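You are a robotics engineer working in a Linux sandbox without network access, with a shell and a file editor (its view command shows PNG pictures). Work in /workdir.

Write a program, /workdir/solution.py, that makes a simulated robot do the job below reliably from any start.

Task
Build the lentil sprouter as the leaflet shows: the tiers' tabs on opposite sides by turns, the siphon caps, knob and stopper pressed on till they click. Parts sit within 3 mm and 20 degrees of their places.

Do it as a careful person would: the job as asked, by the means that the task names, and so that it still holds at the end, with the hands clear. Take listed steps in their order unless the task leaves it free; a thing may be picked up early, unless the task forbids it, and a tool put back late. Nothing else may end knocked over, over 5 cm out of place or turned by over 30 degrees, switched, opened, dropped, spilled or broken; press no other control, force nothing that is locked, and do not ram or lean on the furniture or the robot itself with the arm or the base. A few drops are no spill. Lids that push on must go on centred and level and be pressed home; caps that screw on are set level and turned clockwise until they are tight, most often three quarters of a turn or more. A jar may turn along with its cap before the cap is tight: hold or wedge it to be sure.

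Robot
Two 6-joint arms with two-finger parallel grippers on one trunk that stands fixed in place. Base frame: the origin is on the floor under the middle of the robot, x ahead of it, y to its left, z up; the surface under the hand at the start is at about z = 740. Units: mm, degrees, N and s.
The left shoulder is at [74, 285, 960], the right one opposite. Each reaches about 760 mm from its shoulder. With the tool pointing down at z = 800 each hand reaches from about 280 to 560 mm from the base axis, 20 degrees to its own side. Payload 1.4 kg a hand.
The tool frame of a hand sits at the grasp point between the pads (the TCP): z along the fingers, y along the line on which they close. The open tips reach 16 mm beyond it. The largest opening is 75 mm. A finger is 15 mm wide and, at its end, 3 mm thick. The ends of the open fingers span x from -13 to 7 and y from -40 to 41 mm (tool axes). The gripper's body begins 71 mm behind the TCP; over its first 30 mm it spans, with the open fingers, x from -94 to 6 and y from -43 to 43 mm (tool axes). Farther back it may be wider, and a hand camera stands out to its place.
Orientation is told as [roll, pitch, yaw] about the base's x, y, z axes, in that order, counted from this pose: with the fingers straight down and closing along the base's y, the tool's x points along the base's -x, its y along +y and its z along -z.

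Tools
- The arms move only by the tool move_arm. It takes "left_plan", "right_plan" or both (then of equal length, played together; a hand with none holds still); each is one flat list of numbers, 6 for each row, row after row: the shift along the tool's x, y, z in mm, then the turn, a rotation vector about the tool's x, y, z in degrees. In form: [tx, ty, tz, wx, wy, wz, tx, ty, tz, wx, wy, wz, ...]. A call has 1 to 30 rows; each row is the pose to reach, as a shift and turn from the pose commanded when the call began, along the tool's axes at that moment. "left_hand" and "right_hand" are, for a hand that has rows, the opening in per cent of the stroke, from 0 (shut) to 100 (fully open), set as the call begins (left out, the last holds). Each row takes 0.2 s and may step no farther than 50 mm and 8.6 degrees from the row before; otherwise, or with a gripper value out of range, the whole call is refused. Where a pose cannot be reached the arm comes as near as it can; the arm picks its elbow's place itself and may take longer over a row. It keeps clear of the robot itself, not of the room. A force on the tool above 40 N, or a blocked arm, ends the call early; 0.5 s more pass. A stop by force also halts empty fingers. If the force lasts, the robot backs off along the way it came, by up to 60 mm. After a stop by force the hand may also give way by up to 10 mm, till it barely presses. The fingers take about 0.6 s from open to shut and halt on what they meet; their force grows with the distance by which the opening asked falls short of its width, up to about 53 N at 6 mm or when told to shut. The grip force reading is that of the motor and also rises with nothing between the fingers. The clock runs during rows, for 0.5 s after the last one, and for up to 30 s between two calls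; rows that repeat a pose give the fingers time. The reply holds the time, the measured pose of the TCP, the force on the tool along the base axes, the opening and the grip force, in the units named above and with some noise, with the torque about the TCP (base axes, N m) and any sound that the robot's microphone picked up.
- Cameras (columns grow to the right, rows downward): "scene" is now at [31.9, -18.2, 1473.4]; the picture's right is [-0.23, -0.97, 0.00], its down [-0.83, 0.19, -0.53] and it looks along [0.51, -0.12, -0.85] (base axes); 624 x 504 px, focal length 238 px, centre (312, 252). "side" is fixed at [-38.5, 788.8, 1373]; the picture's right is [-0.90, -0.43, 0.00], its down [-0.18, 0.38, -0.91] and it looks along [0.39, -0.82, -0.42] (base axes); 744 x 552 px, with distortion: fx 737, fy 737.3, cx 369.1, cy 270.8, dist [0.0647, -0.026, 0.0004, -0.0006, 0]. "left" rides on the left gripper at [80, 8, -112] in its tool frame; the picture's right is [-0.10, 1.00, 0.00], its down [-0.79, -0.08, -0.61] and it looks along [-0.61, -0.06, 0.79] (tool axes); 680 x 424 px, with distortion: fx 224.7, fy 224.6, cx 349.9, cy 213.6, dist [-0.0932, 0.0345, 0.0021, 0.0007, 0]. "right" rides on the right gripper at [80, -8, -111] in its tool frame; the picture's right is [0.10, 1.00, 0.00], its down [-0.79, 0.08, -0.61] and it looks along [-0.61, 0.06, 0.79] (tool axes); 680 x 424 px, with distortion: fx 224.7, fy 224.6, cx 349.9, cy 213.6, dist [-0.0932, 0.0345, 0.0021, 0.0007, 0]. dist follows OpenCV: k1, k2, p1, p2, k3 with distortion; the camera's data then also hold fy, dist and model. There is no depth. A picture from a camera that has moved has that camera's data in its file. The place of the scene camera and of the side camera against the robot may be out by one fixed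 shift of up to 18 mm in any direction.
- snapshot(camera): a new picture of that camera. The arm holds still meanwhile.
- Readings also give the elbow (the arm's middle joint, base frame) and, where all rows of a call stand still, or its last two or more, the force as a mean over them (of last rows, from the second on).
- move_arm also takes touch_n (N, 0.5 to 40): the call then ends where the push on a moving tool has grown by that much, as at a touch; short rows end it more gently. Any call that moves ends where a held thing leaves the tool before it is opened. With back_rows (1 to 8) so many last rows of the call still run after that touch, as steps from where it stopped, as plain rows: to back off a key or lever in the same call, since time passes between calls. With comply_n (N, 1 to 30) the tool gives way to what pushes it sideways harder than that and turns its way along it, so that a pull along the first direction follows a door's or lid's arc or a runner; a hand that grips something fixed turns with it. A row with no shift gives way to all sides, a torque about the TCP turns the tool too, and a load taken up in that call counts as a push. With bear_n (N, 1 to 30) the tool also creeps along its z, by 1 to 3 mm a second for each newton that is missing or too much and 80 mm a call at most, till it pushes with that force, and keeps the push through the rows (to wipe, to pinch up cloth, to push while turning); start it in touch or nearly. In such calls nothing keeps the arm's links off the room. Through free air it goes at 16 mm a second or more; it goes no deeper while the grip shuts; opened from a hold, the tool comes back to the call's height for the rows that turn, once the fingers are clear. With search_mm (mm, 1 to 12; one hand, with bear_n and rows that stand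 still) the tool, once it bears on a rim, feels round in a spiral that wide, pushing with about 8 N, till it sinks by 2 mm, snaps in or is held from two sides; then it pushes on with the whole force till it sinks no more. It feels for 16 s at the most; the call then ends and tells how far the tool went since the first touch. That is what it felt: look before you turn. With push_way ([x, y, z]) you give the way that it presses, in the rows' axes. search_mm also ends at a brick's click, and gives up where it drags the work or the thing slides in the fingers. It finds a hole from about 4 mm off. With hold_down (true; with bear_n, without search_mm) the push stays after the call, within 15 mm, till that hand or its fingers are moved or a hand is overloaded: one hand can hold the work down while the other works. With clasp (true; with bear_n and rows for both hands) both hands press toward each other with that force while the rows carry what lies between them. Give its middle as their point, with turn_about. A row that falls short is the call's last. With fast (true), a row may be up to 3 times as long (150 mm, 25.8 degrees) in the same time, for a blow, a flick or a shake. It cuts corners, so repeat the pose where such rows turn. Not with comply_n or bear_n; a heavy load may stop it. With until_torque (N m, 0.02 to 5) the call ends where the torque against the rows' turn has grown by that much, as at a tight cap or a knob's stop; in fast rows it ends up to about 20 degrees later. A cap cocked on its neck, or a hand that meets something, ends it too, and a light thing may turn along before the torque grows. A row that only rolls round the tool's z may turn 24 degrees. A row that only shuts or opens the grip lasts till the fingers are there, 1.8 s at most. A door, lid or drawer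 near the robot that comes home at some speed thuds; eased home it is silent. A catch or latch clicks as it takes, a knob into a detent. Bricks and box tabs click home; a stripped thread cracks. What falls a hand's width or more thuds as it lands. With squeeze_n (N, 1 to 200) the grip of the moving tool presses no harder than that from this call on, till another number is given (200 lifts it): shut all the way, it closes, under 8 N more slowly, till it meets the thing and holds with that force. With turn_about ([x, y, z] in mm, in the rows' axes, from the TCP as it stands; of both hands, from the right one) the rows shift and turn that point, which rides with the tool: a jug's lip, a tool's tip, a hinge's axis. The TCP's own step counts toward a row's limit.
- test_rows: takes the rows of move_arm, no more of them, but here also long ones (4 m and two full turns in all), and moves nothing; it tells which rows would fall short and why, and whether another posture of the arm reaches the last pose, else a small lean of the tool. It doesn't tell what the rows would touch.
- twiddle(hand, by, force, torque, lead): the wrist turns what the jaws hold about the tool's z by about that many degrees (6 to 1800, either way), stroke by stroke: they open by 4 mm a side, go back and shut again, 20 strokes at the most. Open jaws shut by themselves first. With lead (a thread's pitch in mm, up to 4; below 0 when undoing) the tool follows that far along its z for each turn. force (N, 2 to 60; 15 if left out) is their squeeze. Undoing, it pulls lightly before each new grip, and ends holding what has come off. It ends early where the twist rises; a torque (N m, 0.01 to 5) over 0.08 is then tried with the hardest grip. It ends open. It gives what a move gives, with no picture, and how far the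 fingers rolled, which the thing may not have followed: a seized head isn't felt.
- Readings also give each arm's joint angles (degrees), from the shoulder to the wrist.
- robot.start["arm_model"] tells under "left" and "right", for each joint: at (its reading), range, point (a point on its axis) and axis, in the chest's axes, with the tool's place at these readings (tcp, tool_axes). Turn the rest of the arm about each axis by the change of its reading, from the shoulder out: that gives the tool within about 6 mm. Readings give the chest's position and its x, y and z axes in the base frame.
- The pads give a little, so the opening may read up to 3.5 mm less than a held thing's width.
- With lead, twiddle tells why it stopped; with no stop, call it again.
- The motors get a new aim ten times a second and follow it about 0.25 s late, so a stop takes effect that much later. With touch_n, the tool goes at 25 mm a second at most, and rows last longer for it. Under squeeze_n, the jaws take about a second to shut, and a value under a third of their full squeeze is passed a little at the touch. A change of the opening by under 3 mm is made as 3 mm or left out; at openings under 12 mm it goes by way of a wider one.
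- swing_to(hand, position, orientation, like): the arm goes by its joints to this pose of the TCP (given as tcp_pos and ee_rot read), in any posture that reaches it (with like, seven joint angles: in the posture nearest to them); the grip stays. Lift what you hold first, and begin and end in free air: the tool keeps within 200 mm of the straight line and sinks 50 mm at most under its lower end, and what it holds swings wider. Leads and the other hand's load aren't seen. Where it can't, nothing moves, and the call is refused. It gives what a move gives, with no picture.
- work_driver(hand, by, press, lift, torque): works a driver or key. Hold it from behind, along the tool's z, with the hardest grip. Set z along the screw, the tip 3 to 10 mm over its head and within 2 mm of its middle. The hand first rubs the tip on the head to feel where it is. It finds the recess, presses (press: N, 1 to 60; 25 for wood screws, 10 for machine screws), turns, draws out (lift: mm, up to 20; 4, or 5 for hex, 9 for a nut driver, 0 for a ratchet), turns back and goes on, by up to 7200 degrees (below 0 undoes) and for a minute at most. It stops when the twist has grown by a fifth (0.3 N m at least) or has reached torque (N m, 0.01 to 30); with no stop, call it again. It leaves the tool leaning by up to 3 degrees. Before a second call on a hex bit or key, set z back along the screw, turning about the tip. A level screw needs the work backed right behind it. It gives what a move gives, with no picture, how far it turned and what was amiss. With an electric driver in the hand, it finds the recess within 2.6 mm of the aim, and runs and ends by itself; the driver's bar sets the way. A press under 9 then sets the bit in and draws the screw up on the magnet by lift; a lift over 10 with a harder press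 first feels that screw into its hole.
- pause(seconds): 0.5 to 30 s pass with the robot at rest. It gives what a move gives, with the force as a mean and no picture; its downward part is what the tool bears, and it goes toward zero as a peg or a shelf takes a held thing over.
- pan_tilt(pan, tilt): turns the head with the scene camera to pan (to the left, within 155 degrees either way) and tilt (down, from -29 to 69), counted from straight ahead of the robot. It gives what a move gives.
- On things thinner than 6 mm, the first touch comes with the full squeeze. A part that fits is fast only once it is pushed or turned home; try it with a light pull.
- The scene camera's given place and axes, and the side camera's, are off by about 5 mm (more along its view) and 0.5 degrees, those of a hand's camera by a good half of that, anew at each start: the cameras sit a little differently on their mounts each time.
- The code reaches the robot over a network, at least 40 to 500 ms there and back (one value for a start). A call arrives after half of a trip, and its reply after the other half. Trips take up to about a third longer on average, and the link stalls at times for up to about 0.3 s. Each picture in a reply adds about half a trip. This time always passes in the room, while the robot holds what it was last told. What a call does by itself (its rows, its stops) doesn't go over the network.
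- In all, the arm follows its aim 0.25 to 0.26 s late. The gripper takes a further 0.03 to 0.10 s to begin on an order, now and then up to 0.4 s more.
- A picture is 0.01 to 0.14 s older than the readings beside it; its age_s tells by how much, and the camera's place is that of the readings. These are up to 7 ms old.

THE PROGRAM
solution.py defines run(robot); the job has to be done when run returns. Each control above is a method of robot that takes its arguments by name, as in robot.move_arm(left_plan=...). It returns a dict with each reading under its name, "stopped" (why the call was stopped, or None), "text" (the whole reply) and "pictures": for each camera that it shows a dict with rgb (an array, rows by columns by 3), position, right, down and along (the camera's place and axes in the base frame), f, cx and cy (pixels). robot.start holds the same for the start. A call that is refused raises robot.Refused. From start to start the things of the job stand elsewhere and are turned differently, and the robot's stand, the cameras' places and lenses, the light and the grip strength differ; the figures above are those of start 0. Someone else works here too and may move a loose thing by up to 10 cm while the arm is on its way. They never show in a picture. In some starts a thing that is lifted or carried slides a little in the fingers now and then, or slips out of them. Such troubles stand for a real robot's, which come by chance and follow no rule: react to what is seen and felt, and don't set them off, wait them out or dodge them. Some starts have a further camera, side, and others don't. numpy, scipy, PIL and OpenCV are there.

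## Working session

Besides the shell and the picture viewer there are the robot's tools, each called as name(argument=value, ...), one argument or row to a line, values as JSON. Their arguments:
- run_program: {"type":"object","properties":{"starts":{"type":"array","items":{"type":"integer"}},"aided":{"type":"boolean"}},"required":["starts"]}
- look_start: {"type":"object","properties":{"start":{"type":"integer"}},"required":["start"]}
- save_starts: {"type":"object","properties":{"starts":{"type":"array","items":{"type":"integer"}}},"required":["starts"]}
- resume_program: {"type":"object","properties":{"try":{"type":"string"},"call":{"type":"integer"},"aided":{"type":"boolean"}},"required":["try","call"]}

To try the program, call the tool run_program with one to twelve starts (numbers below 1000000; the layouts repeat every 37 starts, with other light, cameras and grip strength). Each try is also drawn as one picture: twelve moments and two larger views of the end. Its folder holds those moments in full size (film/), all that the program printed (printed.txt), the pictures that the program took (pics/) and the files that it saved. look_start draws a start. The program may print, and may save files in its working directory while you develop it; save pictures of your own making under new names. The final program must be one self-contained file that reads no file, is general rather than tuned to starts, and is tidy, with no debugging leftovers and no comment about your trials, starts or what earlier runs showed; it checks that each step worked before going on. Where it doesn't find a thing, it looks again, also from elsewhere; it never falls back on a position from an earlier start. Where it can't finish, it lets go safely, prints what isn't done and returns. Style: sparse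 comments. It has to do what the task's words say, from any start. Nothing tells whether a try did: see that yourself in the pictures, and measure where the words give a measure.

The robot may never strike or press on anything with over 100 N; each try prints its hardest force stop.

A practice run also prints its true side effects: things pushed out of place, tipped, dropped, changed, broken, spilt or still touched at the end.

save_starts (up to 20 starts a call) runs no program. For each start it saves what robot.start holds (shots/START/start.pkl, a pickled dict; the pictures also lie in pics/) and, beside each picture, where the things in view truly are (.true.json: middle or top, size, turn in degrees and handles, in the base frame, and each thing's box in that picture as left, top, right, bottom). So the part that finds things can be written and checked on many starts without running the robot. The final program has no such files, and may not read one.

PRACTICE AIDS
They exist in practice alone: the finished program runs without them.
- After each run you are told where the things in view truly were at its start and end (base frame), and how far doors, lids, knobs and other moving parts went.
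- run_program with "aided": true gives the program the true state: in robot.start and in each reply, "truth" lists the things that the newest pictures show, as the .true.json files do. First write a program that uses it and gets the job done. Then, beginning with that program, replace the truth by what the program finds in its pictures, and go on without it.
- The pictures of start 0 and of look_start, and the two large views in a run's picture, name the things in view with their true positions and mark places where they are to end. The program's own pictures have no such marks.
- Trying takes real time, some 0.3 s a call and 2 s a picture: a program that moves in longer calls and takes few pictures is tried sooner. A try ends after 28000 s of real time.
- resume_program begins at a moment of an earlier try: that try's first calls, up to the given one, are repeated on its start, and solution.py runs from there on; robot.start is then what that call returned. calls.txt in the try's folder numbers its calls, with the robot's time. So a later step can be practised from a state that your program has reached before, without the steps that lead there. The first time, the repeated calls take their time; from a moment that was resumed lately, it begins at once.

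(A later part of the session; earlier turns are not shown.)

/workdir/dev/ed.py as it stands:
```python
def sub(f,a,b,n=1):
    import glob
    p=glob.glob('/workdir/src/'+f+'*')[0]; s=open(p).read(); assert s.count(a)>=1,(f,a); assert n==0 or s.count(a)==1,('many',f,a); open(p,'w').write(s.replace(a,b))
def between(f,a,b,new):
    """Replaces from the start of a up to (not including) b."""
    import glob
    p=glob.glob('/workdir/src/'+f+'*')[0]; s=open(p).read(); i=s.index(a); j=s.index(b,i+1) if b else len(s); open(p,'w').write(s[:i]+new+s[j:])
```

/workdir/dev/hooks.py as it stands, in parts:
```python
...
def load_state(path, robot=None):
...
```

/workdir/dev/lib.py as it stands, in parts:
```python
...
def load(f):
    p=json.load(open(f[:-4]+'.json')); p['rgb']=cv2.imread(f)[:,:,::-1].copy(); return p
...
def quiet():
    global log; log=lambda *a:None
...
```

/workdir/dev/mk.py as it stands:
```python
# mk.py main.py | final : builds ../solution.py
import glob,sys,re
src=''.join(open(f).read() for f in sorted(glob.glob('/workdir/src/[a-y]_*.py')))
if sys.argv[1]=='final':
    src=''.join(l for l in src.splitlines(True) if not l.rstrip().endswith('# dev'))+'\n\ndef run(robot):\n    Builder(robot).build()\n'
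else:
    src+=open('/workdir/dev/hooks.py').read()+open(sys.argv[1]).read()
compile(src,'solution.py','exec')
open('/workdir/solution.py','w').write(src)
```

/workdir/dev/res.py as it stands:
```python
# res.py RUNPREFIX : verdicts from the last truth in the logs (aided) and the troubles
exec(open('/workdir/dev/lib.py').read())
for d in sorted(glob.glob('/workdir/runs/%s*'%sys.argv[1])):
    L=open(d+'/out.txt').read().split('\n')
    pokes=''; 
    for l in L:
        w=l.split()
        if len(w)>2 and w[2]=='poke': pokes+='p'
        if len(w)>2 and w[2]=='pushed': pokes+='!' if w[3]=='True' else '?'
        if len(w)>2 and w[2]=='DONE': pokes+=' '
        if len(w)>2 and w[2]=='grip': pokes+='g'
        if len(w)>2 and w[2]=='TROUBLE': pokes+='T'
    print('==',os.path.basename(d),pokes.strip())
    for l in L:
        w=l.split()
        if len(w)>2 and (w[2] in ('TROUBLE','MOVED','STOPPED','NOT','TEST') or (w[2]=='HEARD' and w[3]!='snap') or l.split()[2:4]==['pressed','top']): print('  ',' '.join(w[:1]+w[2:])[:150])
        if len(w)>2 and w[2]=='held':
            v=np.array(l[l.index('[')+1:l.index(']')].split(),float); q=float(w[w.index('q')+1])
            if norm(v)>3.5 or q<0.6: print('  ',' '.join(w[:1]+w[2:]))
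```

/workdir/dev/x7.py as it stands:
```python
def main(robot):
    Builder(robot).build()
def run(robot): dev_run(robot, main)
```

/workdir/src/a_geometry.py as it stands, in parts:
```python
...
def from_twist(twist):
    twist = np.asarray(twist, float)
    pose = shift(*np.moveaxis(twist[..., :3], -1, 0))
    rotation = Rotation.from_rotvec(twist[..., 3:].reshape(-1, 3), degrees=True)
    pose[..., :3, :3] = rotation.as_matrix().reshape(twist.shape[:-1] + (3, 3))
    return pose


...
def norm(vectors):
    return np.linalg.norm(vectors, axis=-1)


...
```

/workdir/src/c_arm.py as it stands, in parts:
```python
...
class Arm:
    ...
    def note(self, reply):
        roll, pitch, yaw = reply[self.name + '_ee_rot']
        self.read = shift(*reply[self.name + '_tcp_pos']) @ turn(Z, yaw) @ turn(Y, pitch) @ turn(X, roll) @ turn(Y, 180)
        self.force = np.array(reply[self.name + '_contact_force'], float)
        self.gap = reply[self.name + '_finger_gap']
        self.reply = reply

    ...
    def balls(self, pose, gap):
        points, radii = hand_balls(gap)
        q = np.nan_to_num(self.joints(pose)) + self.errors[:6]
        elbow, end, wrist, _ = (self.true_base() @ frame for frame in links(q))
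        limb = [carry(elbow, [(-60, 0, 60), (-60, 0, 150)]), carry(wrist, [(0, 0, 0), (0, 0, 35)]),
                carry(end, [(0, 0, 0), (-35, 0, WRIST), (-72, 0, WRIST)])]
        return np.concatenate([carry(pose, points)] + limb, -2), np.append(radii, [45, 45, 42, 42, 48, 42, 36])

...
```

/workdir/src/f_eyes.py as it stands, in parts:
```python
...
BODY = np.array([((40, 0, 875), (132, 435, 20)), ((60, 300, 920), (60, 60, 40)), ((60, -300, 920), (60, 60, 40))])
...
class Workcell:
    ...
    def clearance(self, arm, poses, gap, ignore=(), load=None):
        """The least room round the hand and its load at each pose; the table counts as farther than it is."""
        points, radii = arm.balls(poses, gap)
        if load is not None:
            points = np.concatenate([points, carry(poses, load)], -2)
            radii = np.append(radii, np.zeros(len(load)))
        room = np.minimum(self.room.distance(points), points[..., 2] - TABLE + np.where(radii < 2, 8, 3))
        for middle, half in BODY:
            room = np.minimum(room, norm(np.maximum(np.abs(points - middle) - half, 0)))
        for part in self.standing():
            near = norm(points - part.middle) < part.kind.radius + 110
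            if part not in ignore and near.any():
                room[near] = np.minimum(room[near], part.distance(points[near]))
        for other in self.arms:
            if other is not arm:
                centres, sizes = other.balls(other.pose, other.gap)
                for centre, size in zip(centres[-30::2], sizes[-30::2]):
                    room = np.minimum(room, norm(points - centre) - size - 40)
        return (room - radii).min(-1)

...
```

run_program(
  starts=[53,50,60,61,62,63,64,65,66,67],
)

```text
start 53: the program ran to its end; ended at 660 s after 349 calls; force stops 0; side effects: none; picture: runs/041_start53/film.png
truly, at the start (base frame, mm): sprouter catch bowl middle [543.0, -224.0, 765.0], turned -89.0 degrees; green sprouting tier middle [570.0, -478.0, 761.0], turned -132.0 degrees; yellow sprouting tier middle [410.0, -5.0, 761.0], turned 67.0 degrees; orange sprouting tier middle [571.0, -52.0, 761.0], turned 11.0 degrees; sprouter lid middle [401.0, -416.0, 752.0], turned -69.0 degrees; siphon cap middle [453.0, -145.0, 751.0], turned -78.0 degrees; siphon cap middle [399.0, -225.0, 751.0], turned -95.0 degrees; siphon cap middle [470.0, -337.0, 749.0], turned 59.0 degrees; wooden lid knob middle [326.0, -237.0, 754.0], turned -15.0 degrees; filler stopper middle [353.0, -310.0, 752.0], turned 21.0 degrees; wing nut middle [344.0, 378.0, 750.0], turned -119.0 degrees; wing nut middle [346.0, 293.0, 750.0], turned -59.0 degrees; stuffing nozzle middle [374.0, 478.0, 751.0], turned -89.0 degrees; stuffer crosshead middle [437.0, 214.0, 751.0], turned -85.0 degrees; vent cap middle [343.0, 153.0, 748.0], turned -89.0 degrees; stuffer stand middle [535.0, 406.0, 824.0], turned -89.0 degrees
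truly, at the end (base frame, mm): sprouter catch bowl middle [543.0, -224.0, 765.0], turned -89.0 degrees; green sprouting tier middle [544.0, -234.0, 805.0], turned -90.0 degrees; yellow sprouting tier middle [545.0, -215.0, 841.0], turned 88.0 degrees; orange sprouting tier middle [544.0, -235.0, 877.0], turned -90.0 degrees; sprouter lid middle [545.0, -224.0, 904.0], turned -91.0 degrees; siphon cap middle [545.0, -201.0, 841.0], turned -121.0 degrees; siphon cap middle [544.0, -249.0, 877.0], turned -36.0 degrees; siphon cap middle [544.0, -248.0, 805.0], turned -163.0 degrees; wooden lid knob middle [545.0, -224.0, 916.0], turned 112.0 degrees; filler stopper middle [544.0, -259.0, 915.0], turned 148.0 degrees; wing nut middle [344.0, 378.0, 750.0], turned -119.0 degrees; stuffing nozzle middle [374.0, 478.0, 751.0], turned -89.0 degrees; wing nut middle [346.0, 293.0, 750.0], turned -59.0 degrees; piston seal middle [436.0, 604.0, 745.0], turned -89.0 degrees
The sprouter is built.
calls 349 time 659.8 cpu 66

start 50: the program ran to its end; ended at 664 s after 421 calls; force stops 0; side effects: none; picture: runs/041_start50/film.png
truly, at the start (base frame, mm): sprouter catch bowl middle [543.0, 176.0, 765.0], turned -44.0 degrees; green sprouting tier middle [687.0, 77.0, 761.0], turned 36.0 degrees; yellow sprouting tier middle [278.0, 247.0, 761.0], turned 115.0 degrees; orange sprouting tier middle [439.0, 300.0, 761.0], turned 87.0 degrees; sprouter lid middle [578.0, -61.0, 752.0], turned -24.0 degrees; siphon cap middle [395.0, 142.0, 749.0], turned 33.0 degrees; siphon cap middle [487.0, 74.0, 751.0], turned -39.0 degrees; siphon cap middle [567.0, 48.0, 749.0], turned -147.0 degrees; wooden lid knob middle [387.0, 10.0, 754.0], turned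 -121.0 degrees; filler stopper middle [341.0, 97.0, 752.0], turned 21.0 degrees; hand wheel middle [270.0, 433.0, 752.0], turned -44.0 degrees; stuffer crosshead middle [157.0, 410.0, 751.0], turned -40.0 degrees; stuffer piston middle [234.0, 532.0, 822.0], turned -104.0 degrees; leaflet middle [716.0, 354.0, 873.0], turned -44.0 degrees
truly, at the end (base frame, mm): sprouter catch bowl middle [543.0, 176.0, 765.0], turned -44.0 degrees; green sprouting tier middle [549.0, 168.0, 805.0], turned -48.0 degrees; yellow sprouting tier middle [537.0, 183.0, 841.0], turned 133.0 degrees; orange sprouting tier middle [550.0, 169.0, 877.0], turned -46.0 degrees; sprouter lid middle [543.0, 176.0, 904.0], turned -46.0 degrees; siphon cap middle [527.0, 193.0, 841.0], turned 0.0 degrees; siphon cap middle [560.0, 158.0, 877.0], turned -23.0 degrees; siphon cap middle [558.0, 157.0, 805.0], turned 174.0 degrees; wooden lid knob middle [543.0, 176.0, 916.0], turned 1.0 degrees; filler stopper middle [567.0, 151.0, 915.0], turned 133.0 degrees; stuffer crosshead middle [157.0, 410.0, 751.0], turned -40.0 degrees; hand wheel middle [270.0, 433.0, 752.0], turned -44.0 degrees; stuffer piston middle [234.0, 532.0, 822.0], turned -104.0 degrees
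The sprouter is built.
calls 421 time 663.8 cpu 84

start 60: the program ran to its end; ended at 762 s after 456 calls; force stops 0; side effects: none; picture: runs/041_start60/film.png
truly, at the start (base frame, mm): sprouter catch bowl middle [608.0, -152.0, 765.0], turned -107.0 degrees; green sprouting tier middle [646.0, -325.0, 761.0], turned -9.0 degrees; yellow sprouting tier middle [472.0, 93.0, 761.0], turned 39.0 degrees; orange sprouting tier middle [646.0, 40.0, 761.0], turned 14.0 degrees; sprouter lid middle [467.0, -384.0, 752.0], turned -66.0 degrees; siphon cap middle [491.0, -242.0, 749.0], turned -34.0 degrees; siphon cap middle [486.0, -178.0, 751.0], turned -92.0 degrees; siphon cap middle [416.0, -270.0, 749.0], turned -82.0 degrees; wooden lid knob middle [431.0, -192.0, 754.0], turned -104.0 degrees; filler stopper middle [463.0, -120.0, 752.0], turned -18.0 degrees; vent cap middle [413.0, 224.0, 748.0], turned -89.0 degrees; stuffer crosshead middle [507.0, 285.0, 751.0], turned -85.0 degrees; wing nut middle [416.0, 364.0, 750.0], turned -59.0 degrees; hand wheel middle [603.0, 222.0, 752.0], turned -89.0 degrees
truly, at the end (base frame, mm): sprouter catch bowl middle [608.0, -152.0, 765.0], turned -107.0 degrees; green sprouting tier middle [610.0, -162.0, 805.0], turned -85.0 degrees; yellow sprouting tier middle [609.0, -143.0, 841.0], turned 92.0 degrees; orange sprouting tier middle [610.0, -163.0, 877.0], turned -83.0 degrees; sprouter lid middle [609.0, -154.0, 904.0], turned -80.0 degrees; siphon cap middle [611.0, -176.0, 805.0], turned -11.0 degrees; siphon cap middle [608.0, -129.0, 841.0], turned 23.0 degrees; siphon cap middle [612.0, -177.0, 877.0], turned -21.0 degrees; wooden lid knob middle [609.0, -154.0, 916.0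], turned -63.0 degrees; filler stopper middle [615.0, -188.0, 915.0], turned 82.0 degrees; wing nut middle [415.0, 449.0, 750.0], turned -119.0 degrees; wing nut middle [416.0, 364.0, 750.0], turned -59.0 degrees; stuffing nozzle middle [445.0, 549.0, 751.0], turned -89.0 degrees; vent cap middle [413.0, 224.0, 748.0], turned -89.0 degrees
Trouble: the green tier slipped out of the fingers.
The sprouter is built.
calls 456 time 761.5 cpu 100

start 61: the program ran to its end; ended at 806 s after 396 calls; force stops 0; side effects: none; picture: runs/041_start61/film.png
truly, at the start (base frame, mm): sprouter catch bowl middle [508.0, -189.0, 765.0], turned -89.0 degrees; green sprouting tier middle [540.0, -360.0, 761.0], turned -9.0 degrees; yellow sprouting tier middle [354.0, 61.0, 761.0], turned -124.0 degrees; orange sprouting tier middle [524.0, -2.0, 761.0], turned 27.0 degrees; sprouter lid middle [340.0, -382.0, 752.0], turned 137.0 degrees; siphon cap middle [424.0, -74.0, 749.0], turned 136.0 degrees; siphon cap middle [370.0, -155.0, 751.0], turned -113.0 degrees; siphon cap middle [427.0, -289.0, 749.0], turned 99.0 degrees; wooden lid knob middle [328.0, -206.0, 754.0], turned -33.0 degrees; filler stopper middle [273.0, -320.0, 752.0], turned 156.0 degrees; vent cap middle [307.0, 188.0, 748.0], turned -89.0 degrees; hand wheel middle [497.0, 186.0, 752.0], turned -89.0 degrees; stuffer crosshead middle [402.0, 250.0, 751.0], turned -85.0 degrees; wing nut middle [310.0, 328.0, 750.0], turned -59.0 degrees; stuffer piston middle [541.0, 282.0, 822.0], turned -149.0 degrees
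truly, at the end (base frame, mm): sprouter catch bowl middle [508.0, -189.0, 765.0], turned -89.0 degrees; green sprouting tier middle [509.0, -199.0, 805.0], turned -89.0 degrees; yellow sprouting tier middle [509.0, -180.0, 841.0], turned 89.0 degrees; orange sprouting tier middle [509.0, -200.0, 877.0], turned -89.0 degrees; sprouter lid middle [509.0, -189.0, 904.0], turned -89.0 degrees; siphon cap middle [509.0, -166.0, 841.0], turned -128.0 degrees; siphon cap middle [509.0, -214.0, 877.0], turned 17.0 degrees; siphon cap middle [510.0, -213.0, 805.0], turned 40.0 degrees; wooden lid knob middle [509.0, -189.0, 916.0], turned 87.0 degrees; filler stopper middle [510.0, -224.0, 915.0], turned -53.0 degrees; wing nut middle [309.0, 413.0, 750.0], turned -119.0 degrees; stuffing nozzle middle [339.0, 514.0, 751.0], turned -89.0 degrees; wing nut middle [310.0, 328.0, 750.0], turned -59.0 degrees; piston seal middle [401.0, 640.0, 745.0], turned -89.0 degrees; vent cap middle [307.0, 188.0, 748.0], turned -89.0 degrees; stuffer crosshead middle [402.0, 250.0, 751.0], turned -85.0 degrees
The sprouter is built.
calls 396 time 805.9 cpu 95

start 62: the program ran to its end; ended at 720 s after 410 calls; force stops 0; side effects: none; picture: runs/041_start62/film.png
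truly, at the start (base frame, mm): sprouter catch bowl middle [500.0, -234.0, 765.0], turned -115.0 degrees; green sprouting tier middle [468.0, -442.0, 761.0], turned -126.0 degrees; yellow sprouting tier middle [327.0, 32.0, 761.0], turned 49.0 degrees; orange sprouting tier middle [468.0, -29.0, 761.0], turned 56.0 degrees; sprouter lid middle [294.0, -392.0, 752.0], turned -138.0 degrees; siphon cap middle [370.0, -158.0, 749.0], turned -167.0 degrees; siphon cap middle [341.0, -224.0, 751.0], turned -88.0 degrees; siphon cap middle [393.0, -287.0, 749.0], turned -39.0 degrees; wooden lid knob middle [262.0, -239.0, 754.0], turned 126.0 degrees; filler stopper middle [310.0, -191.0, 752.0], turned -125.0 degrees; vent cap middle [272.0, 153.0, 748.0], turned -89.0 degrees; hand wheel middle [462.0, 151.0, 752.0], turned -89.0 degrees; stuffer crosshead middle [366.0, 214.0, 751.0], turned -85.0 degrees; wing nut middle [275.0, 293.0, 750.0], turned -59.0 degrees; stuffer piston middle [506.0, 246.0, 822.0], turned -149.0 degrees
truly, at the end (base frame, mm): sprouter catch bowl middle [500.0, -234.0, 765.0], turned -115.0 degrees; green sprouting tier middle [500.0, -244.0, 805.0], turned -89.0 degrees; yellow sprouting tier middle [499.0, -225.0, 841.0], turned 94.0 degrees; orange sprouting tier middle [501.0, -245.0, 877.0], turned -85.0 degrees; sprouter lid middle [501.0, -235.0, 904.0], turned -85.0 degrees; siphon cap middle [498.0, -211.0, 841.0], turned -115.0 degrees; siphon cap middle [503.0, -259.0, 877.0], turned 65.0 degrees; siphon cap middle [500.0, -258.0, 805.0], turned -141.0 degrees; wooden lid knob middle [501.0, -235.0, 916.0], turned -97.0 degrees; filler stopper middle [504.0, -270.0, 915.0], turned -11.0 degrees; wing nut middle [274.0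, 378.0, 750.0], turned -119.0 degrees; stuffing nozzle middle [303.0, 478.0, 751.0], turned -89.0 degrees; wing nut middle [275.0, 293.0, 750.0], turned -59.0 degrees; piston seal middle [365.0, 604.0, 745.0], turned -89.0 degrees; stuffer stand middle [464.0, 406.0, 824.0], turned -89.0 degrees; stuffer crosshead middle [366.0, 214.0, 751.0], turned -85.0 degrees
Trouble: the green tier has been moved.
The sprouter is built.
calls 410 time 719.9 cpu 104

start 63: the program ran to its end; ended at 752 s after 477 calls; force stops 0; side effects: none; picture: runs/041_start63/film.png
truly, at the start (base frame, mm): sprouter catch bowl middle [543.0, 176.0, 765.0], turned -44.0 degrees; green sprouting tier middle [687.0, 77.0, 761.0], turned 36.0 degrees; yellow sprouting tier middle [256.0, 244.0, 761.0], turned 137.0 degrees; orange sprouting tier middle [454.0, 314.0, 761.0], turned 83.0 degrees; sprouter lid middle [578.0, -61.0, 752.0], turned -24.0 degrees; siphon cap middle [390.0, 155.0, 749.0], turned 140.0 degrees; siphon cap middle [426.0, 212.0, 749.0], turned 102.0 degrees; siphon cap middle [533.0, 57.0, 749.0], turned -146.0 degrees; wooden lid knob middle [417.0, 32.0, 754.0], turned -51.0 degrees; filler stopper middle [472.0, 6.0, 752.0], turned -80.0 degrees; hand wheel middle [270.0, 433.0, 752.0], turned -44.0 degrees; stuffer crosshead middle [157.0, 410.0, 751.0], turned -40.0 degrees; stuffer piston middle [234.0, 532.0, 822.0], turned -104.0 degrees; leaflet middle [716.0, 354.0, 873.0], turned -44.0 degrees
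truly, at the end (base frame, mm): sprouter catch bowl middle [507.0, 176.0, 765.0], turned -45.0 degrees; green sprouting tier middle [514.0, 168.0, 805.0], turned -46.0 degrees; yellow sprouting tier middle [501.0, 183.0, 841.0], turned 131.0 degrees; orange sprouting tier middle [514.0, 169.0, 877.0], turned -49.0 degrees; sprouter lid middle [509.0, 177.0, 904.0], turned -49.0 degrees; siphon cap middle [524.0, 158.0, 805.0], turned -78.0 degrees; siphon cap middle [523.0, 158.0, 877.0], turned 153.0 degrees; siphon cap middle [492.0, 194.0, 841.0], turned 170.0 degrees; wooden lid knob middle [509.0, 177.0, 916.0], turned 21.0 degrees; filler stopper middle [532.0, 151.0, 915.0], turned -38.0 degrees; stuffer crosshead middle [157.0, 410.0, 751.0], turned -40.0 degrees; hand wheel middle [270.0, 433.0, 752.0], turned -44.0 degrees; stuffer piston middle [234.0, 532.0, 822.0], turned -104.0 degrees
The sprouter is built.
calls 477 time 751.5 cpu 115

start 64: the program ran to its end; ended at 711 s after 441 calls; force stops 0; side effects: none; picture: runs/041_start64/film.png
truly, at the start (base frame, mm): sprouter catch bowl middle [579.0, -260.0, 765.0], turned -89.0 degrees; green sprouting tier middle [611.0, -431.0, 761.0], turned -9.0 degrees; yellow sprouting tier middle [464.0, -33.0, 761.0], turned 37.0 degrees; orange sprouting tier middle [635.0, -50.0, 761.0], turned 31.0 degrees; sprouter lid middle [425.0, -483.0, 752.0], turned -38.0 degrees; siphon cap middle [415.0, -192.0, 751.0], turned -104.0 degrees; siphon cap middle [429.0, -285.0, 751.0], turned -115.0 degrees; siphon cap middle [475.0, -392.0, 749.0], turned 161.0 degrees; wooden lid knob middle [342.0, -137.0, 754.0], turned 170.0 degrees; filler stopper middle [349.0, -289.0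, 752.0], turned -159.0 degrees; vent cap middle [378.0, 117.0, 748.0], turned -89.0 degrees; stuffer crosshead middle [472.0, 179.0, 751.0], turned -85.0 degrees; wing nut middle [381.0, 258.0, 750.0], turned -59.0 degrees; hand wheel middle [568.0, 115.0, 752.0], turned -89.0 degrees; wing nut middle [380.0, 343.0, 750.0], turned -119.0 degrees; stuffer piston middle [612.0, 211.0, 822.0], turned -149.0 degrees
truly, at the end (base frame, mm): sprouter catch bowl middle [579.0, -260.0, 765.0], turned -89.0 degrees; green sprouting tier middle [579.0, -269.0, 805.0], turned -88.0 degrees; yellow sprouting tier middle [578.0, -250.0, 841.0], turned 91.0 degrees; orange sprouting tier middle [580.0, -270.0, 877.0], turned -87.0 degrees; sprouter lid middle [579.0, -259.0, 904.0], turned -88.0 degrees; siphon cap middle [580.0, -284.0, 877.0], turned -31.0 degrees; siphon cap middle [578.0, -236.0, 841.0], turned -14.0 degrees; siphon cap middle [580.0, -283.0, 805.0], turned -20.0 degrees; wooden lid knob middle [579.0, -259.0, 916.0], turned -167.0 degrees; filler stopper middle [580.0, -294.0, 915.0], turned -68.0 degrees; wing nut middle [380.0, 343.0, 750.0], turned -119.0 degrees; stuffing nozzle middle [410.0, 443.0, 751.0], turned -89.0 degrees; wing nut middle [381.0, 258.0, 750.0], turned -59.0 degrees; piston seal middle [472.0, 569.0, 745.0], turned -89.0 degrees
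Trouble: the siphon cap has been moved.
The sprouter is built.
calls 441 time 710.8 cpu 101

start 65: the program ran to its end; ended at 660 s after 384 calls; force stops 0; side effects: none; picture: runs/041_start65/film.png
truly, at the start (base frame, mm): sprouter catch bowl middle [508.0, -118.0, 765.0], turned -89.0 degrees; green sprouting tier middle [540.0, -290.0, 761.0], turned -9.0 degrees; yellow sprouting tier middle [382.0, 132.0, 761.0], turned 40.0 degrees; orange sprouting tier middle [536.0, 68.0, 761.0], turned 18.0 degrees; sprouter lid middle [333.0, -366.0, 752.0], turned 171.0 degrees; siphon cap middle [447.0, -5.0, 751.0], turned -111.0 degrees; siphon cap middle [381.0, -162.0, 751.0], turned -70.0 degrees; siphon cap middle [411.0, -224.0, 749.0], turned -152.0 degrees; wooden lid knob middle [310.0, -162.0, 754.0], turned 175.0 degrees; filler stopper middle [352.0, -234.0, 752.0], turned 55.0 degrees; wing nut middle [310.0, 399.0, 750.0], turned -59.0 degrees; wing nut middle [309.0, 484.0, 750.0], turned -119.0 degrees; stuffer crosshead middle [402.0, 320.0, 751.0], turned -85.0 degrees; vent cap middle [307.0, 259.0, 748.0], turned -89.0 degrees; stuffing nozzle middle [339.0, 584.0, 751.0], turned -89.0 degrees; stuffer piston middle [541.0, 352.0, 822.0], turned -149.0 degrees
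truly, at the end (base frame, mm): sprouter catch bowl middle [508.0, -118.0, 765.0], turned -89.0 degrees; green sprouting tier middle [509.0, -129.0, 805.0], turned -89.0 degrees; yellow sprouting tier middle [508.0, -109.0, 841.0], turned 93.0 degrees; orange sprouting tier middle [510.0, -128.0, 877.0], turned -83.0 degrees; sprouter lid middle [509.0, -118.0, 904.0], turned -84.0 degrees; siphon cap middle [509.0, -143.0, 805.0], turned 168.0 degrees; siphon cap middle [507.0, -95.0, 841.0], turned 3.0 degrees; siphon cap middle [512.0, -142.0, 877.0], turned -64.0 degrees; wooden lid knob middle [509.0, -118.0, 916.0], turned -70.0 degrees; filler stopper middle [512.0, -153.0, 915.0], turned 180.0 degrees; wing nut middle [309.0, 484.0, 750.0], turned -119.0 degrees; wing nut middle [310.0, 399.0, 750.0], turned -59.0 degrees; stuffing nozzle middle [339.0, 584.0, 751.0], turned -89.0 degrees; vent cap middle [307.0, 259.0, 748.0], turned -89.0 degrees; stuffer crosshead middle [402.0, 320.0, 751.0], turned -85.0 degrees; stuffer stand middle [500.0, 512.0, 824.0], turned -89.0 degrees
Trouble: there is no free way for the hand.
Trouble: there is no free way for the hand.
The sprouter is built.
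calls 384 time 659.9 cpu 88

start 66: the program ran to its end; ended at 714 s after 408 calls; force stops 0; side effects: none; picture: runs/041_start66/film.png
truly, at the start (base frame, mm): sprouter catch bowl middle [507.0, -263.0, 765.0], turned -112.0 degrees; green sprouting tier middle [540.0, -431.0, 761.0], turned -9.0 degrees; yellow sprouting tier middle [379.0, -12.0, 761.0], turned -144.0 degrees; orange sprouting tier middle [535.0, -87.0, 761.0], turned 11.0 degrees; sprouter lid middle [360.0, -513.0, 752.0], turned -32.0 degrees; siphon cap middle [359.0, -143.0, 749.0], turned -128.0 degrees; siphon cap middle [371.0, -302.0, 749.0], turned 70.0 degrees; siphon cap middle [449.0, -356.0, 749.0], turned 71.0 degrees; wooden lid knob middle [299.0, -120.0, 754.0], turned -76.0 degrees; filler stopper middle [317.0, -406.0, 752.0], turned -108.0 degrees; wing nut middle [309.0, 343.0, 750.0], turned -119.0 degrees; stuffing nozzle middle [339.0, 443.0, 751.0], turned -89.0 degrees; wing nut middle [310.0, 258.0, 750.0], turned -59.0 degrees; stuffer stand middle [500.0, 370.0, 824.0], turned -89.0 degrees; stuffer crosshead middle [401.0, 179.0, 751.0], turned -85.0 degrees; stuffer piston middle [541.0, 211.0, 822.0], turned -149.0 degrees
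truly, at the end (base frame, mm): sprouter catch bowl middle [507.0, -263.0, 765.0], turned -112.0 degrees; green sprouting tier middle [507.0, -274.0, 805.0], turned -89.0 degrees; yellow sprouting tier middle [507.0, -255.0, 841.0], turned 92.0 degrees; orange sprouting tier middle [508.0, -274.0, 877.0], turned -88.0 degrees; sprouter lid middle [508.0, -263.0, 904.0], turned -88.0 degrees; siphon cap middle [508.0, -288.0, 877.0], turned -30.0 degrees; siphon cap middle [507.0, -241.0, 841.0], turned -65.0 degrees; siphon cap middle [508.0, -288.0, 805.0], turned -79.0 degrees; wooden lid knob middle [508.0, -263.0, 916.0], turned 36.0 degrees; filler stopper middle [509.0, -298.0, 915.0], turned 62.0 degrees; stuffing nozzle middle [339.0, 443.0, 751.0], turned -89.0 degrees; wing nut middle [309.0, 343.0, 750.0], turned -119.0 degrees; wing nut middle [310.0, 258.0, 750.0], turned -59.0 degrees; piston seal middle [401.0, 569.0, 745.0], turned -89.0 degrees
The sprouter is built.
calls 408 time 714.1 cpu 99

start 67: the program ran to its end; ended at 717 s after 447 calls; force stops 0; side effects: none; picture: runs/041_start67/film.png
truly, at the start (base frame, mm): sprouter catch bowl middle [508.0, -118.0, 765.0], turned -89.0 degrees; green sprouting tier middle [540.0, -290.0, 761.0], turned -9.0 degrees; yellow sprouting tier middle [353.0, 117.0, 761.0], turned 82.0 degrees; orange sprouting tier middle [526.0, 65.0, 761.0], turned 33.0 degrees; sprouter lid middle [372.0, -372.0, 752.0], turned -19.0 degrees; siphon cap middle [430.0, -11.0, 749.0], turned -70.0 degrees; siphon cap middle [409.0, -215.0, 751.0], turned -91.0 degrees; siphon cap middle [346.0, -203.0, 751.0], turned -87.0 degrees; wooden lid knob middle [357.0, -55.0, 754.0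], turned -125.0 degrees; filler stopper middle [332.0, -151.0, 752.0], turned 170.0 degrees; vent cap middle [307.0, 259.0, 748.0], turned -89.0 degrees; hand wheel middle [497.0, 257.0, 752.0], turned -89.0 degrees; stuffer crosshead middle [402.0, 320.0, 751.0], turned -85.0 degrees; wing nut middle [310.0, 399.0, 750.0], turned -59.0 degrees
truly, at the end (base frame, mm): sprouter catch bowl middle [508.0, -118.0, 765.0], turned -89.0 degrees; green sprouting tier middle [508.0, -128.0, 805.0], turned -90.0 degrees; yellow sprouting tier middle [508.0, -108.0, 841.0], turned 91.0 degrees; orange sprouting tier middle [509.0, -129.0, 877.0], turned -88.0 degrees; sprouter lid middle [509.0, -118.0, 904.0], turned -90.0 degrees; siphon cap middle [508.0, -142.0, 805.0], turned 85.0 degrees; siphon cap middle [508.0, -94.0, 841.0], turned 60.0 degrees; siphon cap middle [509.0, -142.0, 877.0], turned -112.0 degrees; wooden lid knob middle [509.0, -118.0, 916.0], turned -25.0 degrees; filler stopper middle [509.0, -153.0, 915.0], turned -69.0 degrees; wing nut middle [309.0, 484.0, 750.0], turned -119.0 degrees; wing nut middle [310.0, 399.0, 750.0], turned -59.0 degrees; stuffing nozzle middle [339.0, 584.0, 751.0], turned -89.0 degrees; vent cap middle [307.0, 259.0, 748.0], turned -89.0 degrees; stuffer crosshead middle [402.0, 320.0, 751.0], turned -85.0 degrees; stuffer stand middle [500.0, 512.0, 824.0], turned -89.0 degrees
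Trouble: the siphon cap has been moved.
The sprouter is built.
calls 447 time 717.2 cpu 80
```

```bash
cd /workdir/dev; python res.py 041 | grep -v " held " | cut -c1-170; grep -B7 -A3 TROUBLE ../runs/041_start65/out.txt | cut -c1-230
```

```text
== 041_start50 gp gggp! gp ggp! gp gp! gp gpp! gp!
== 041_start53 gp ggp! gp gp! gp gp! gp gp! gp!
== 041_start60 gTgp ggp! gp gp! gp ggpp! gp gp! gp!
   39 TROUBLE the green tier slipped out of the fingers
== 041_start61 gp ggp! gp gggp! gp gp! gp gp! gpp!
== 041_start62 Tgp ggp! gp gggp! gp gp! gp gp! gpp!
   32 MOVED [('green tier', array([60.6 , 1.67, 0.69]))] GONE [] of 8
   34 MOVED [('green tier', array([60.68, 1.71, 0.66]))] GONE [] of 8
   34 TROUBLE the green tier has been moved
== 041_start63 ggp ggp! gp gggp! gp ggp! gp gppp! gpp!
   26 MOVED [('bowl', array([-34.11, 1.34, -0.74]))] GONE [] of 5
   28 MOVED [('bowl', array([-34.11, 1.28, -0.77]))] GONE [] of 5
== 041_start64 gp Tgggp! gp gp! gp gp! gp gppp! gpp!
   61 MOVED [] GONE ['siphon cap'] of 3
   63 MOVED [] GONE ['siphon cap'] of 3
   63 TROUBLE the siphon cap has been moved
== 041_start65 gp ggTTgp! gp gp! gp gp! gp gp! gp!
   95 NOT ADMITTED right hand would fall short: row 25, 26 (row 25: the arm would meet the robot's body; short by 9.0 mm and 5.0 degrees; no clear postur
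   96 NOT ADMITTED right hand would fall short: row 24, 25, 26 (row 24: the arm would meet the robot's body; short by 2.0 mm and 5.0 degrees; no clear po
   96 TROUBLE there is no free way for the hand
   98 NOT ADMITTED right hand would fall short: row 25, 26 (row 25: the arm would meet the robot's body; short by 3.0 mm and 0.0 degrees; another posture
   99 NOT ADMITTED right hand would fall short: row 26 (row 26: the arm would meet the robot's body; short by 36.0 mm and 1.0 degrees; another posture of
   100 NOT ADMITTED right hand would fall short: row 26 (row 26: the arm would meet the robot's body; short by 33.0 mm and 0.0 degrees; another posture o
   101 NOT ADMITTED right hand would fall short: row 26 (row 26: the arm would meet the robot's body; short by 36.0 mm and 1.0 degrees; another posture o
   102 NOT ADMITTED right hand would fall short: row 25, 26 (row 25: the arm would meet the robot's body; short by 6.0 mm and 5.0 degrees; another postur
   102 TROUBLE there is no free way for the hand
== 041_start66 gp ggp! gp ggp! gp ggp! gp gp! gpp!
== 041_start67 gp ggp! gp gp! gpgp Tgp! gpgp gp! gp!
   248 MOVED [] GONE ['siphon cap'] of 1
   250 MOVED [] GONE ['siphon cap'] of 1
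   250 TROUBLE the siphon cap has been moved
 92  194.1   look right 4 wobble [-0.01  0.61 -0.25 -0.2   0.16  0.04] miss [-0.17  0.13 -0.38  0.02 -0.23  2.74  1.71  0.84  1.82 -0.05 -0.11  0.79]
 93  196.6   play right 4 {'right_hand': 0.0} -> [321.47 -46.45 758.06] err [ 0.6  -0.23  0.8   0.11  0.42  0.33] F [0.  0.3 0.9] gap 16.8 None None []
 93  196.6 grip siphon cap [ 0.56 -0.05  0.19 -0.24 -0.27 -0.21]
 94  198.3   play right 5 {} -> [321.79 -47.12 796.39] err [-1.42 -0.12  1.17 -0.1  -0.    0.  ] F [ 0.9  0.6 -0.2] gap 16.8 None None []
 94  198.3 travel right [311.69 -38.43 802.2 ] [ 63.49  31.78 111.47  39.79 139.28  92.37] cost 352 lack 0 of 59
 95  198.3 NOT ADMITTED right hand would fall short: row 25, 26 (row 25: the arm would meet the robot's body; short by 9.0 mm and 5.0 degrees; no clear posture reaches the last pose from here; it does with the tool turned by
 96  198.3 NOT ADMITTED right hand would fall short: row 24, 25, 26 (row 24: the arm would meet the robot's body; short by 2.0 mm and 5.0 degrees; no clear posture reaches the last pose from here; it does with the tool turne
 96  198.3 TROUBLE there is no free way for the hand 
 97  201.7   play right 5 {} -> [320.76 -46.29 834.67] err [-0.35  0.29  1.27  0.1   0.1  -0.  ] F [ 0.  -0.2 -0.6] gap 16.8 None None []
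 97  201.7 travel right [311.76 -45.68 802.2 ] [ 52.98  14.56 148.35 -26.7  107.37  15.66] cost 594 lack 0 of 91
 98  201.7 NOT ADMITTED right hand would fall short: row 25, 26 (row 25: the arm would meet the robot's body; short by 3.0 mm and 0.0 degrees; another posture of the arm reaches the last pose)
 99  201.7 NOT ADMITTED right hand would fall short: row 26 (row 26: the arm would meet the robot's body; short by 36.0 mm and 1.0 degrees; another posture of the arm reaches the last pose)
100  201.7 NOT ADMITTED right hand would fall short: row 26 (row 26: the arm would meet the robot's body; short by 33.0 mm and 0.0 degrees; another posture of the arm reaches the last pose)
101  201.7 NOT ADMITTED right hand would fall short: row 26 (row 26: the arm would meet the robot's body; short by 36.0 mm and 1.0 degrees; another posture of the arm reaches the last pose)
102  201.7 NOT ADMITTED right hand would fall short: row 25, 26 (row 25: the arm would meet the robot's body; short by 6.0 mm and 5.0 degrees; another posture of the arm reaches the last pose)
102  201.7 TROUBLE there is no free way for the hand 
102  201.7 travel right [314.43 -48.31 802.2 ] [ 41.7   14.88 148.51 -27.5   77.25 -12.89] cost 303 lack 0 of 27
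104  213.8   play right 17 {} -> [303.48 -48.04 912.65] err [ 1.08  0.63 -1.93 -0.21  0.25  0.51] F [2.2 0.4 0.1] gap 16.8 None None []
105  218.0   play right 17 {} -> [315.4  -47.57 802.91] err [-1.29 -0.43  0.3  -0.33  0.05 -0.35] F [-0.5  0.7  0.1] gap 16.8 None None []
```

```bash
cd /workdir/dev; grep -c "NOT ADM" ../runs/0[34]*/out.txt | grep -v ":0" | tr '\n' ' '; cat > pl.py <<'E'
exec(open('/workdir/dev/lib.py').read())
quiet()
rows=[]
for d in sorted(glob.glob('/workdir/runs/03[458]*')+glob.glob('/workdir/runs/04*')):
    if not os.path.exists(d+'/calls.pkl'): continue
    st,calls=pickle.load(open(d+'/calls.pkl','rb'))
    fs=glob.glob(d+'/state_*done1.pkl')
    if not fs: continue
    c=load_state(fs[0]); last={a.name:st for a in c.arms}
    for a in c.arms: a.errors[:]=0; a.wobble=np.eye(4)
    for n,kw,r in calls:
        if n=='move_arm':
            for a in c.arms: last[a.name]=r
        if n=='test_rows':
            a=[a for a in c.arms if a.name+'_plan' in kw][0]; a.note(last[a.name])
            P=a.read@from_twist(np.array(kw[a.name+'_plan']).reshape(-1,6))
            pts,rad=a.balls(P,75.0); m,h=BODY[0]
            dist=norm(np.maximum(np.abs(pts-m)-h,0))-rad
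            limb=dist[:,-7:].min(); hand=dist[:,:-7].min()
            rows.append(('would meet' in r['text'],limb,hand,dist[:,-7:].min(0).argmin()))
R=np.array(rows,float); print(len(R))
print(R[R[:,0]==1]); ok=R[R[:,0]==0]; print(np.sort(ok[:,1])[:25]); print(np.sort(ok[:,2])[:25])
E
python pl.py
```

```text
../runs/032_start24/out.txt:4 ../runs/041_start65/out.txt:7 3112
[[ 1.    4.01 -3.84  2.  ]
 [ 1.    4.01 -3.84  2.  ]
 [ 1.    7.31  0.18  2.  ]
 [ 1.    7.31  0.18  2.  ]
 [ 1.    7.31  0.18  2.  ]
 [ 1.    7.31  0.18  2.  ]
 [ 1.    7.31  0.18  2.  ]]
[ 9.08 14.18 15.   15.69 17.82 18.1  18.54 19.25 19.61 19.77 20.98 21.06 21.81 23.59 25.02 26.71 26.85 27.08 27.15 28.3  28.37 30.77 32.14 32.49 32.8 ]
[-3.8  -3.15  9.03  9.2   9.33  9.33  9.49  9.51  9.69 10.27 10.31 10.46 10.66 10.93 11.4  11.78 12.49 12.58 12.6  12.61 12.73 12.78 12.96 13.2  13.29]
```

```bash
cd /workdir/dev; python - <<'E'
from ed import *
sub('f','room = np.minimum(room, norm(np.maximum(np.abs(points - middle) - half, 0)))','room = np.minimum(room, norm(np.maximum(np.abs(points - middle) - half, 0)) - 8)')
E
python mk.py x7.py
```

```text
(no output)
```

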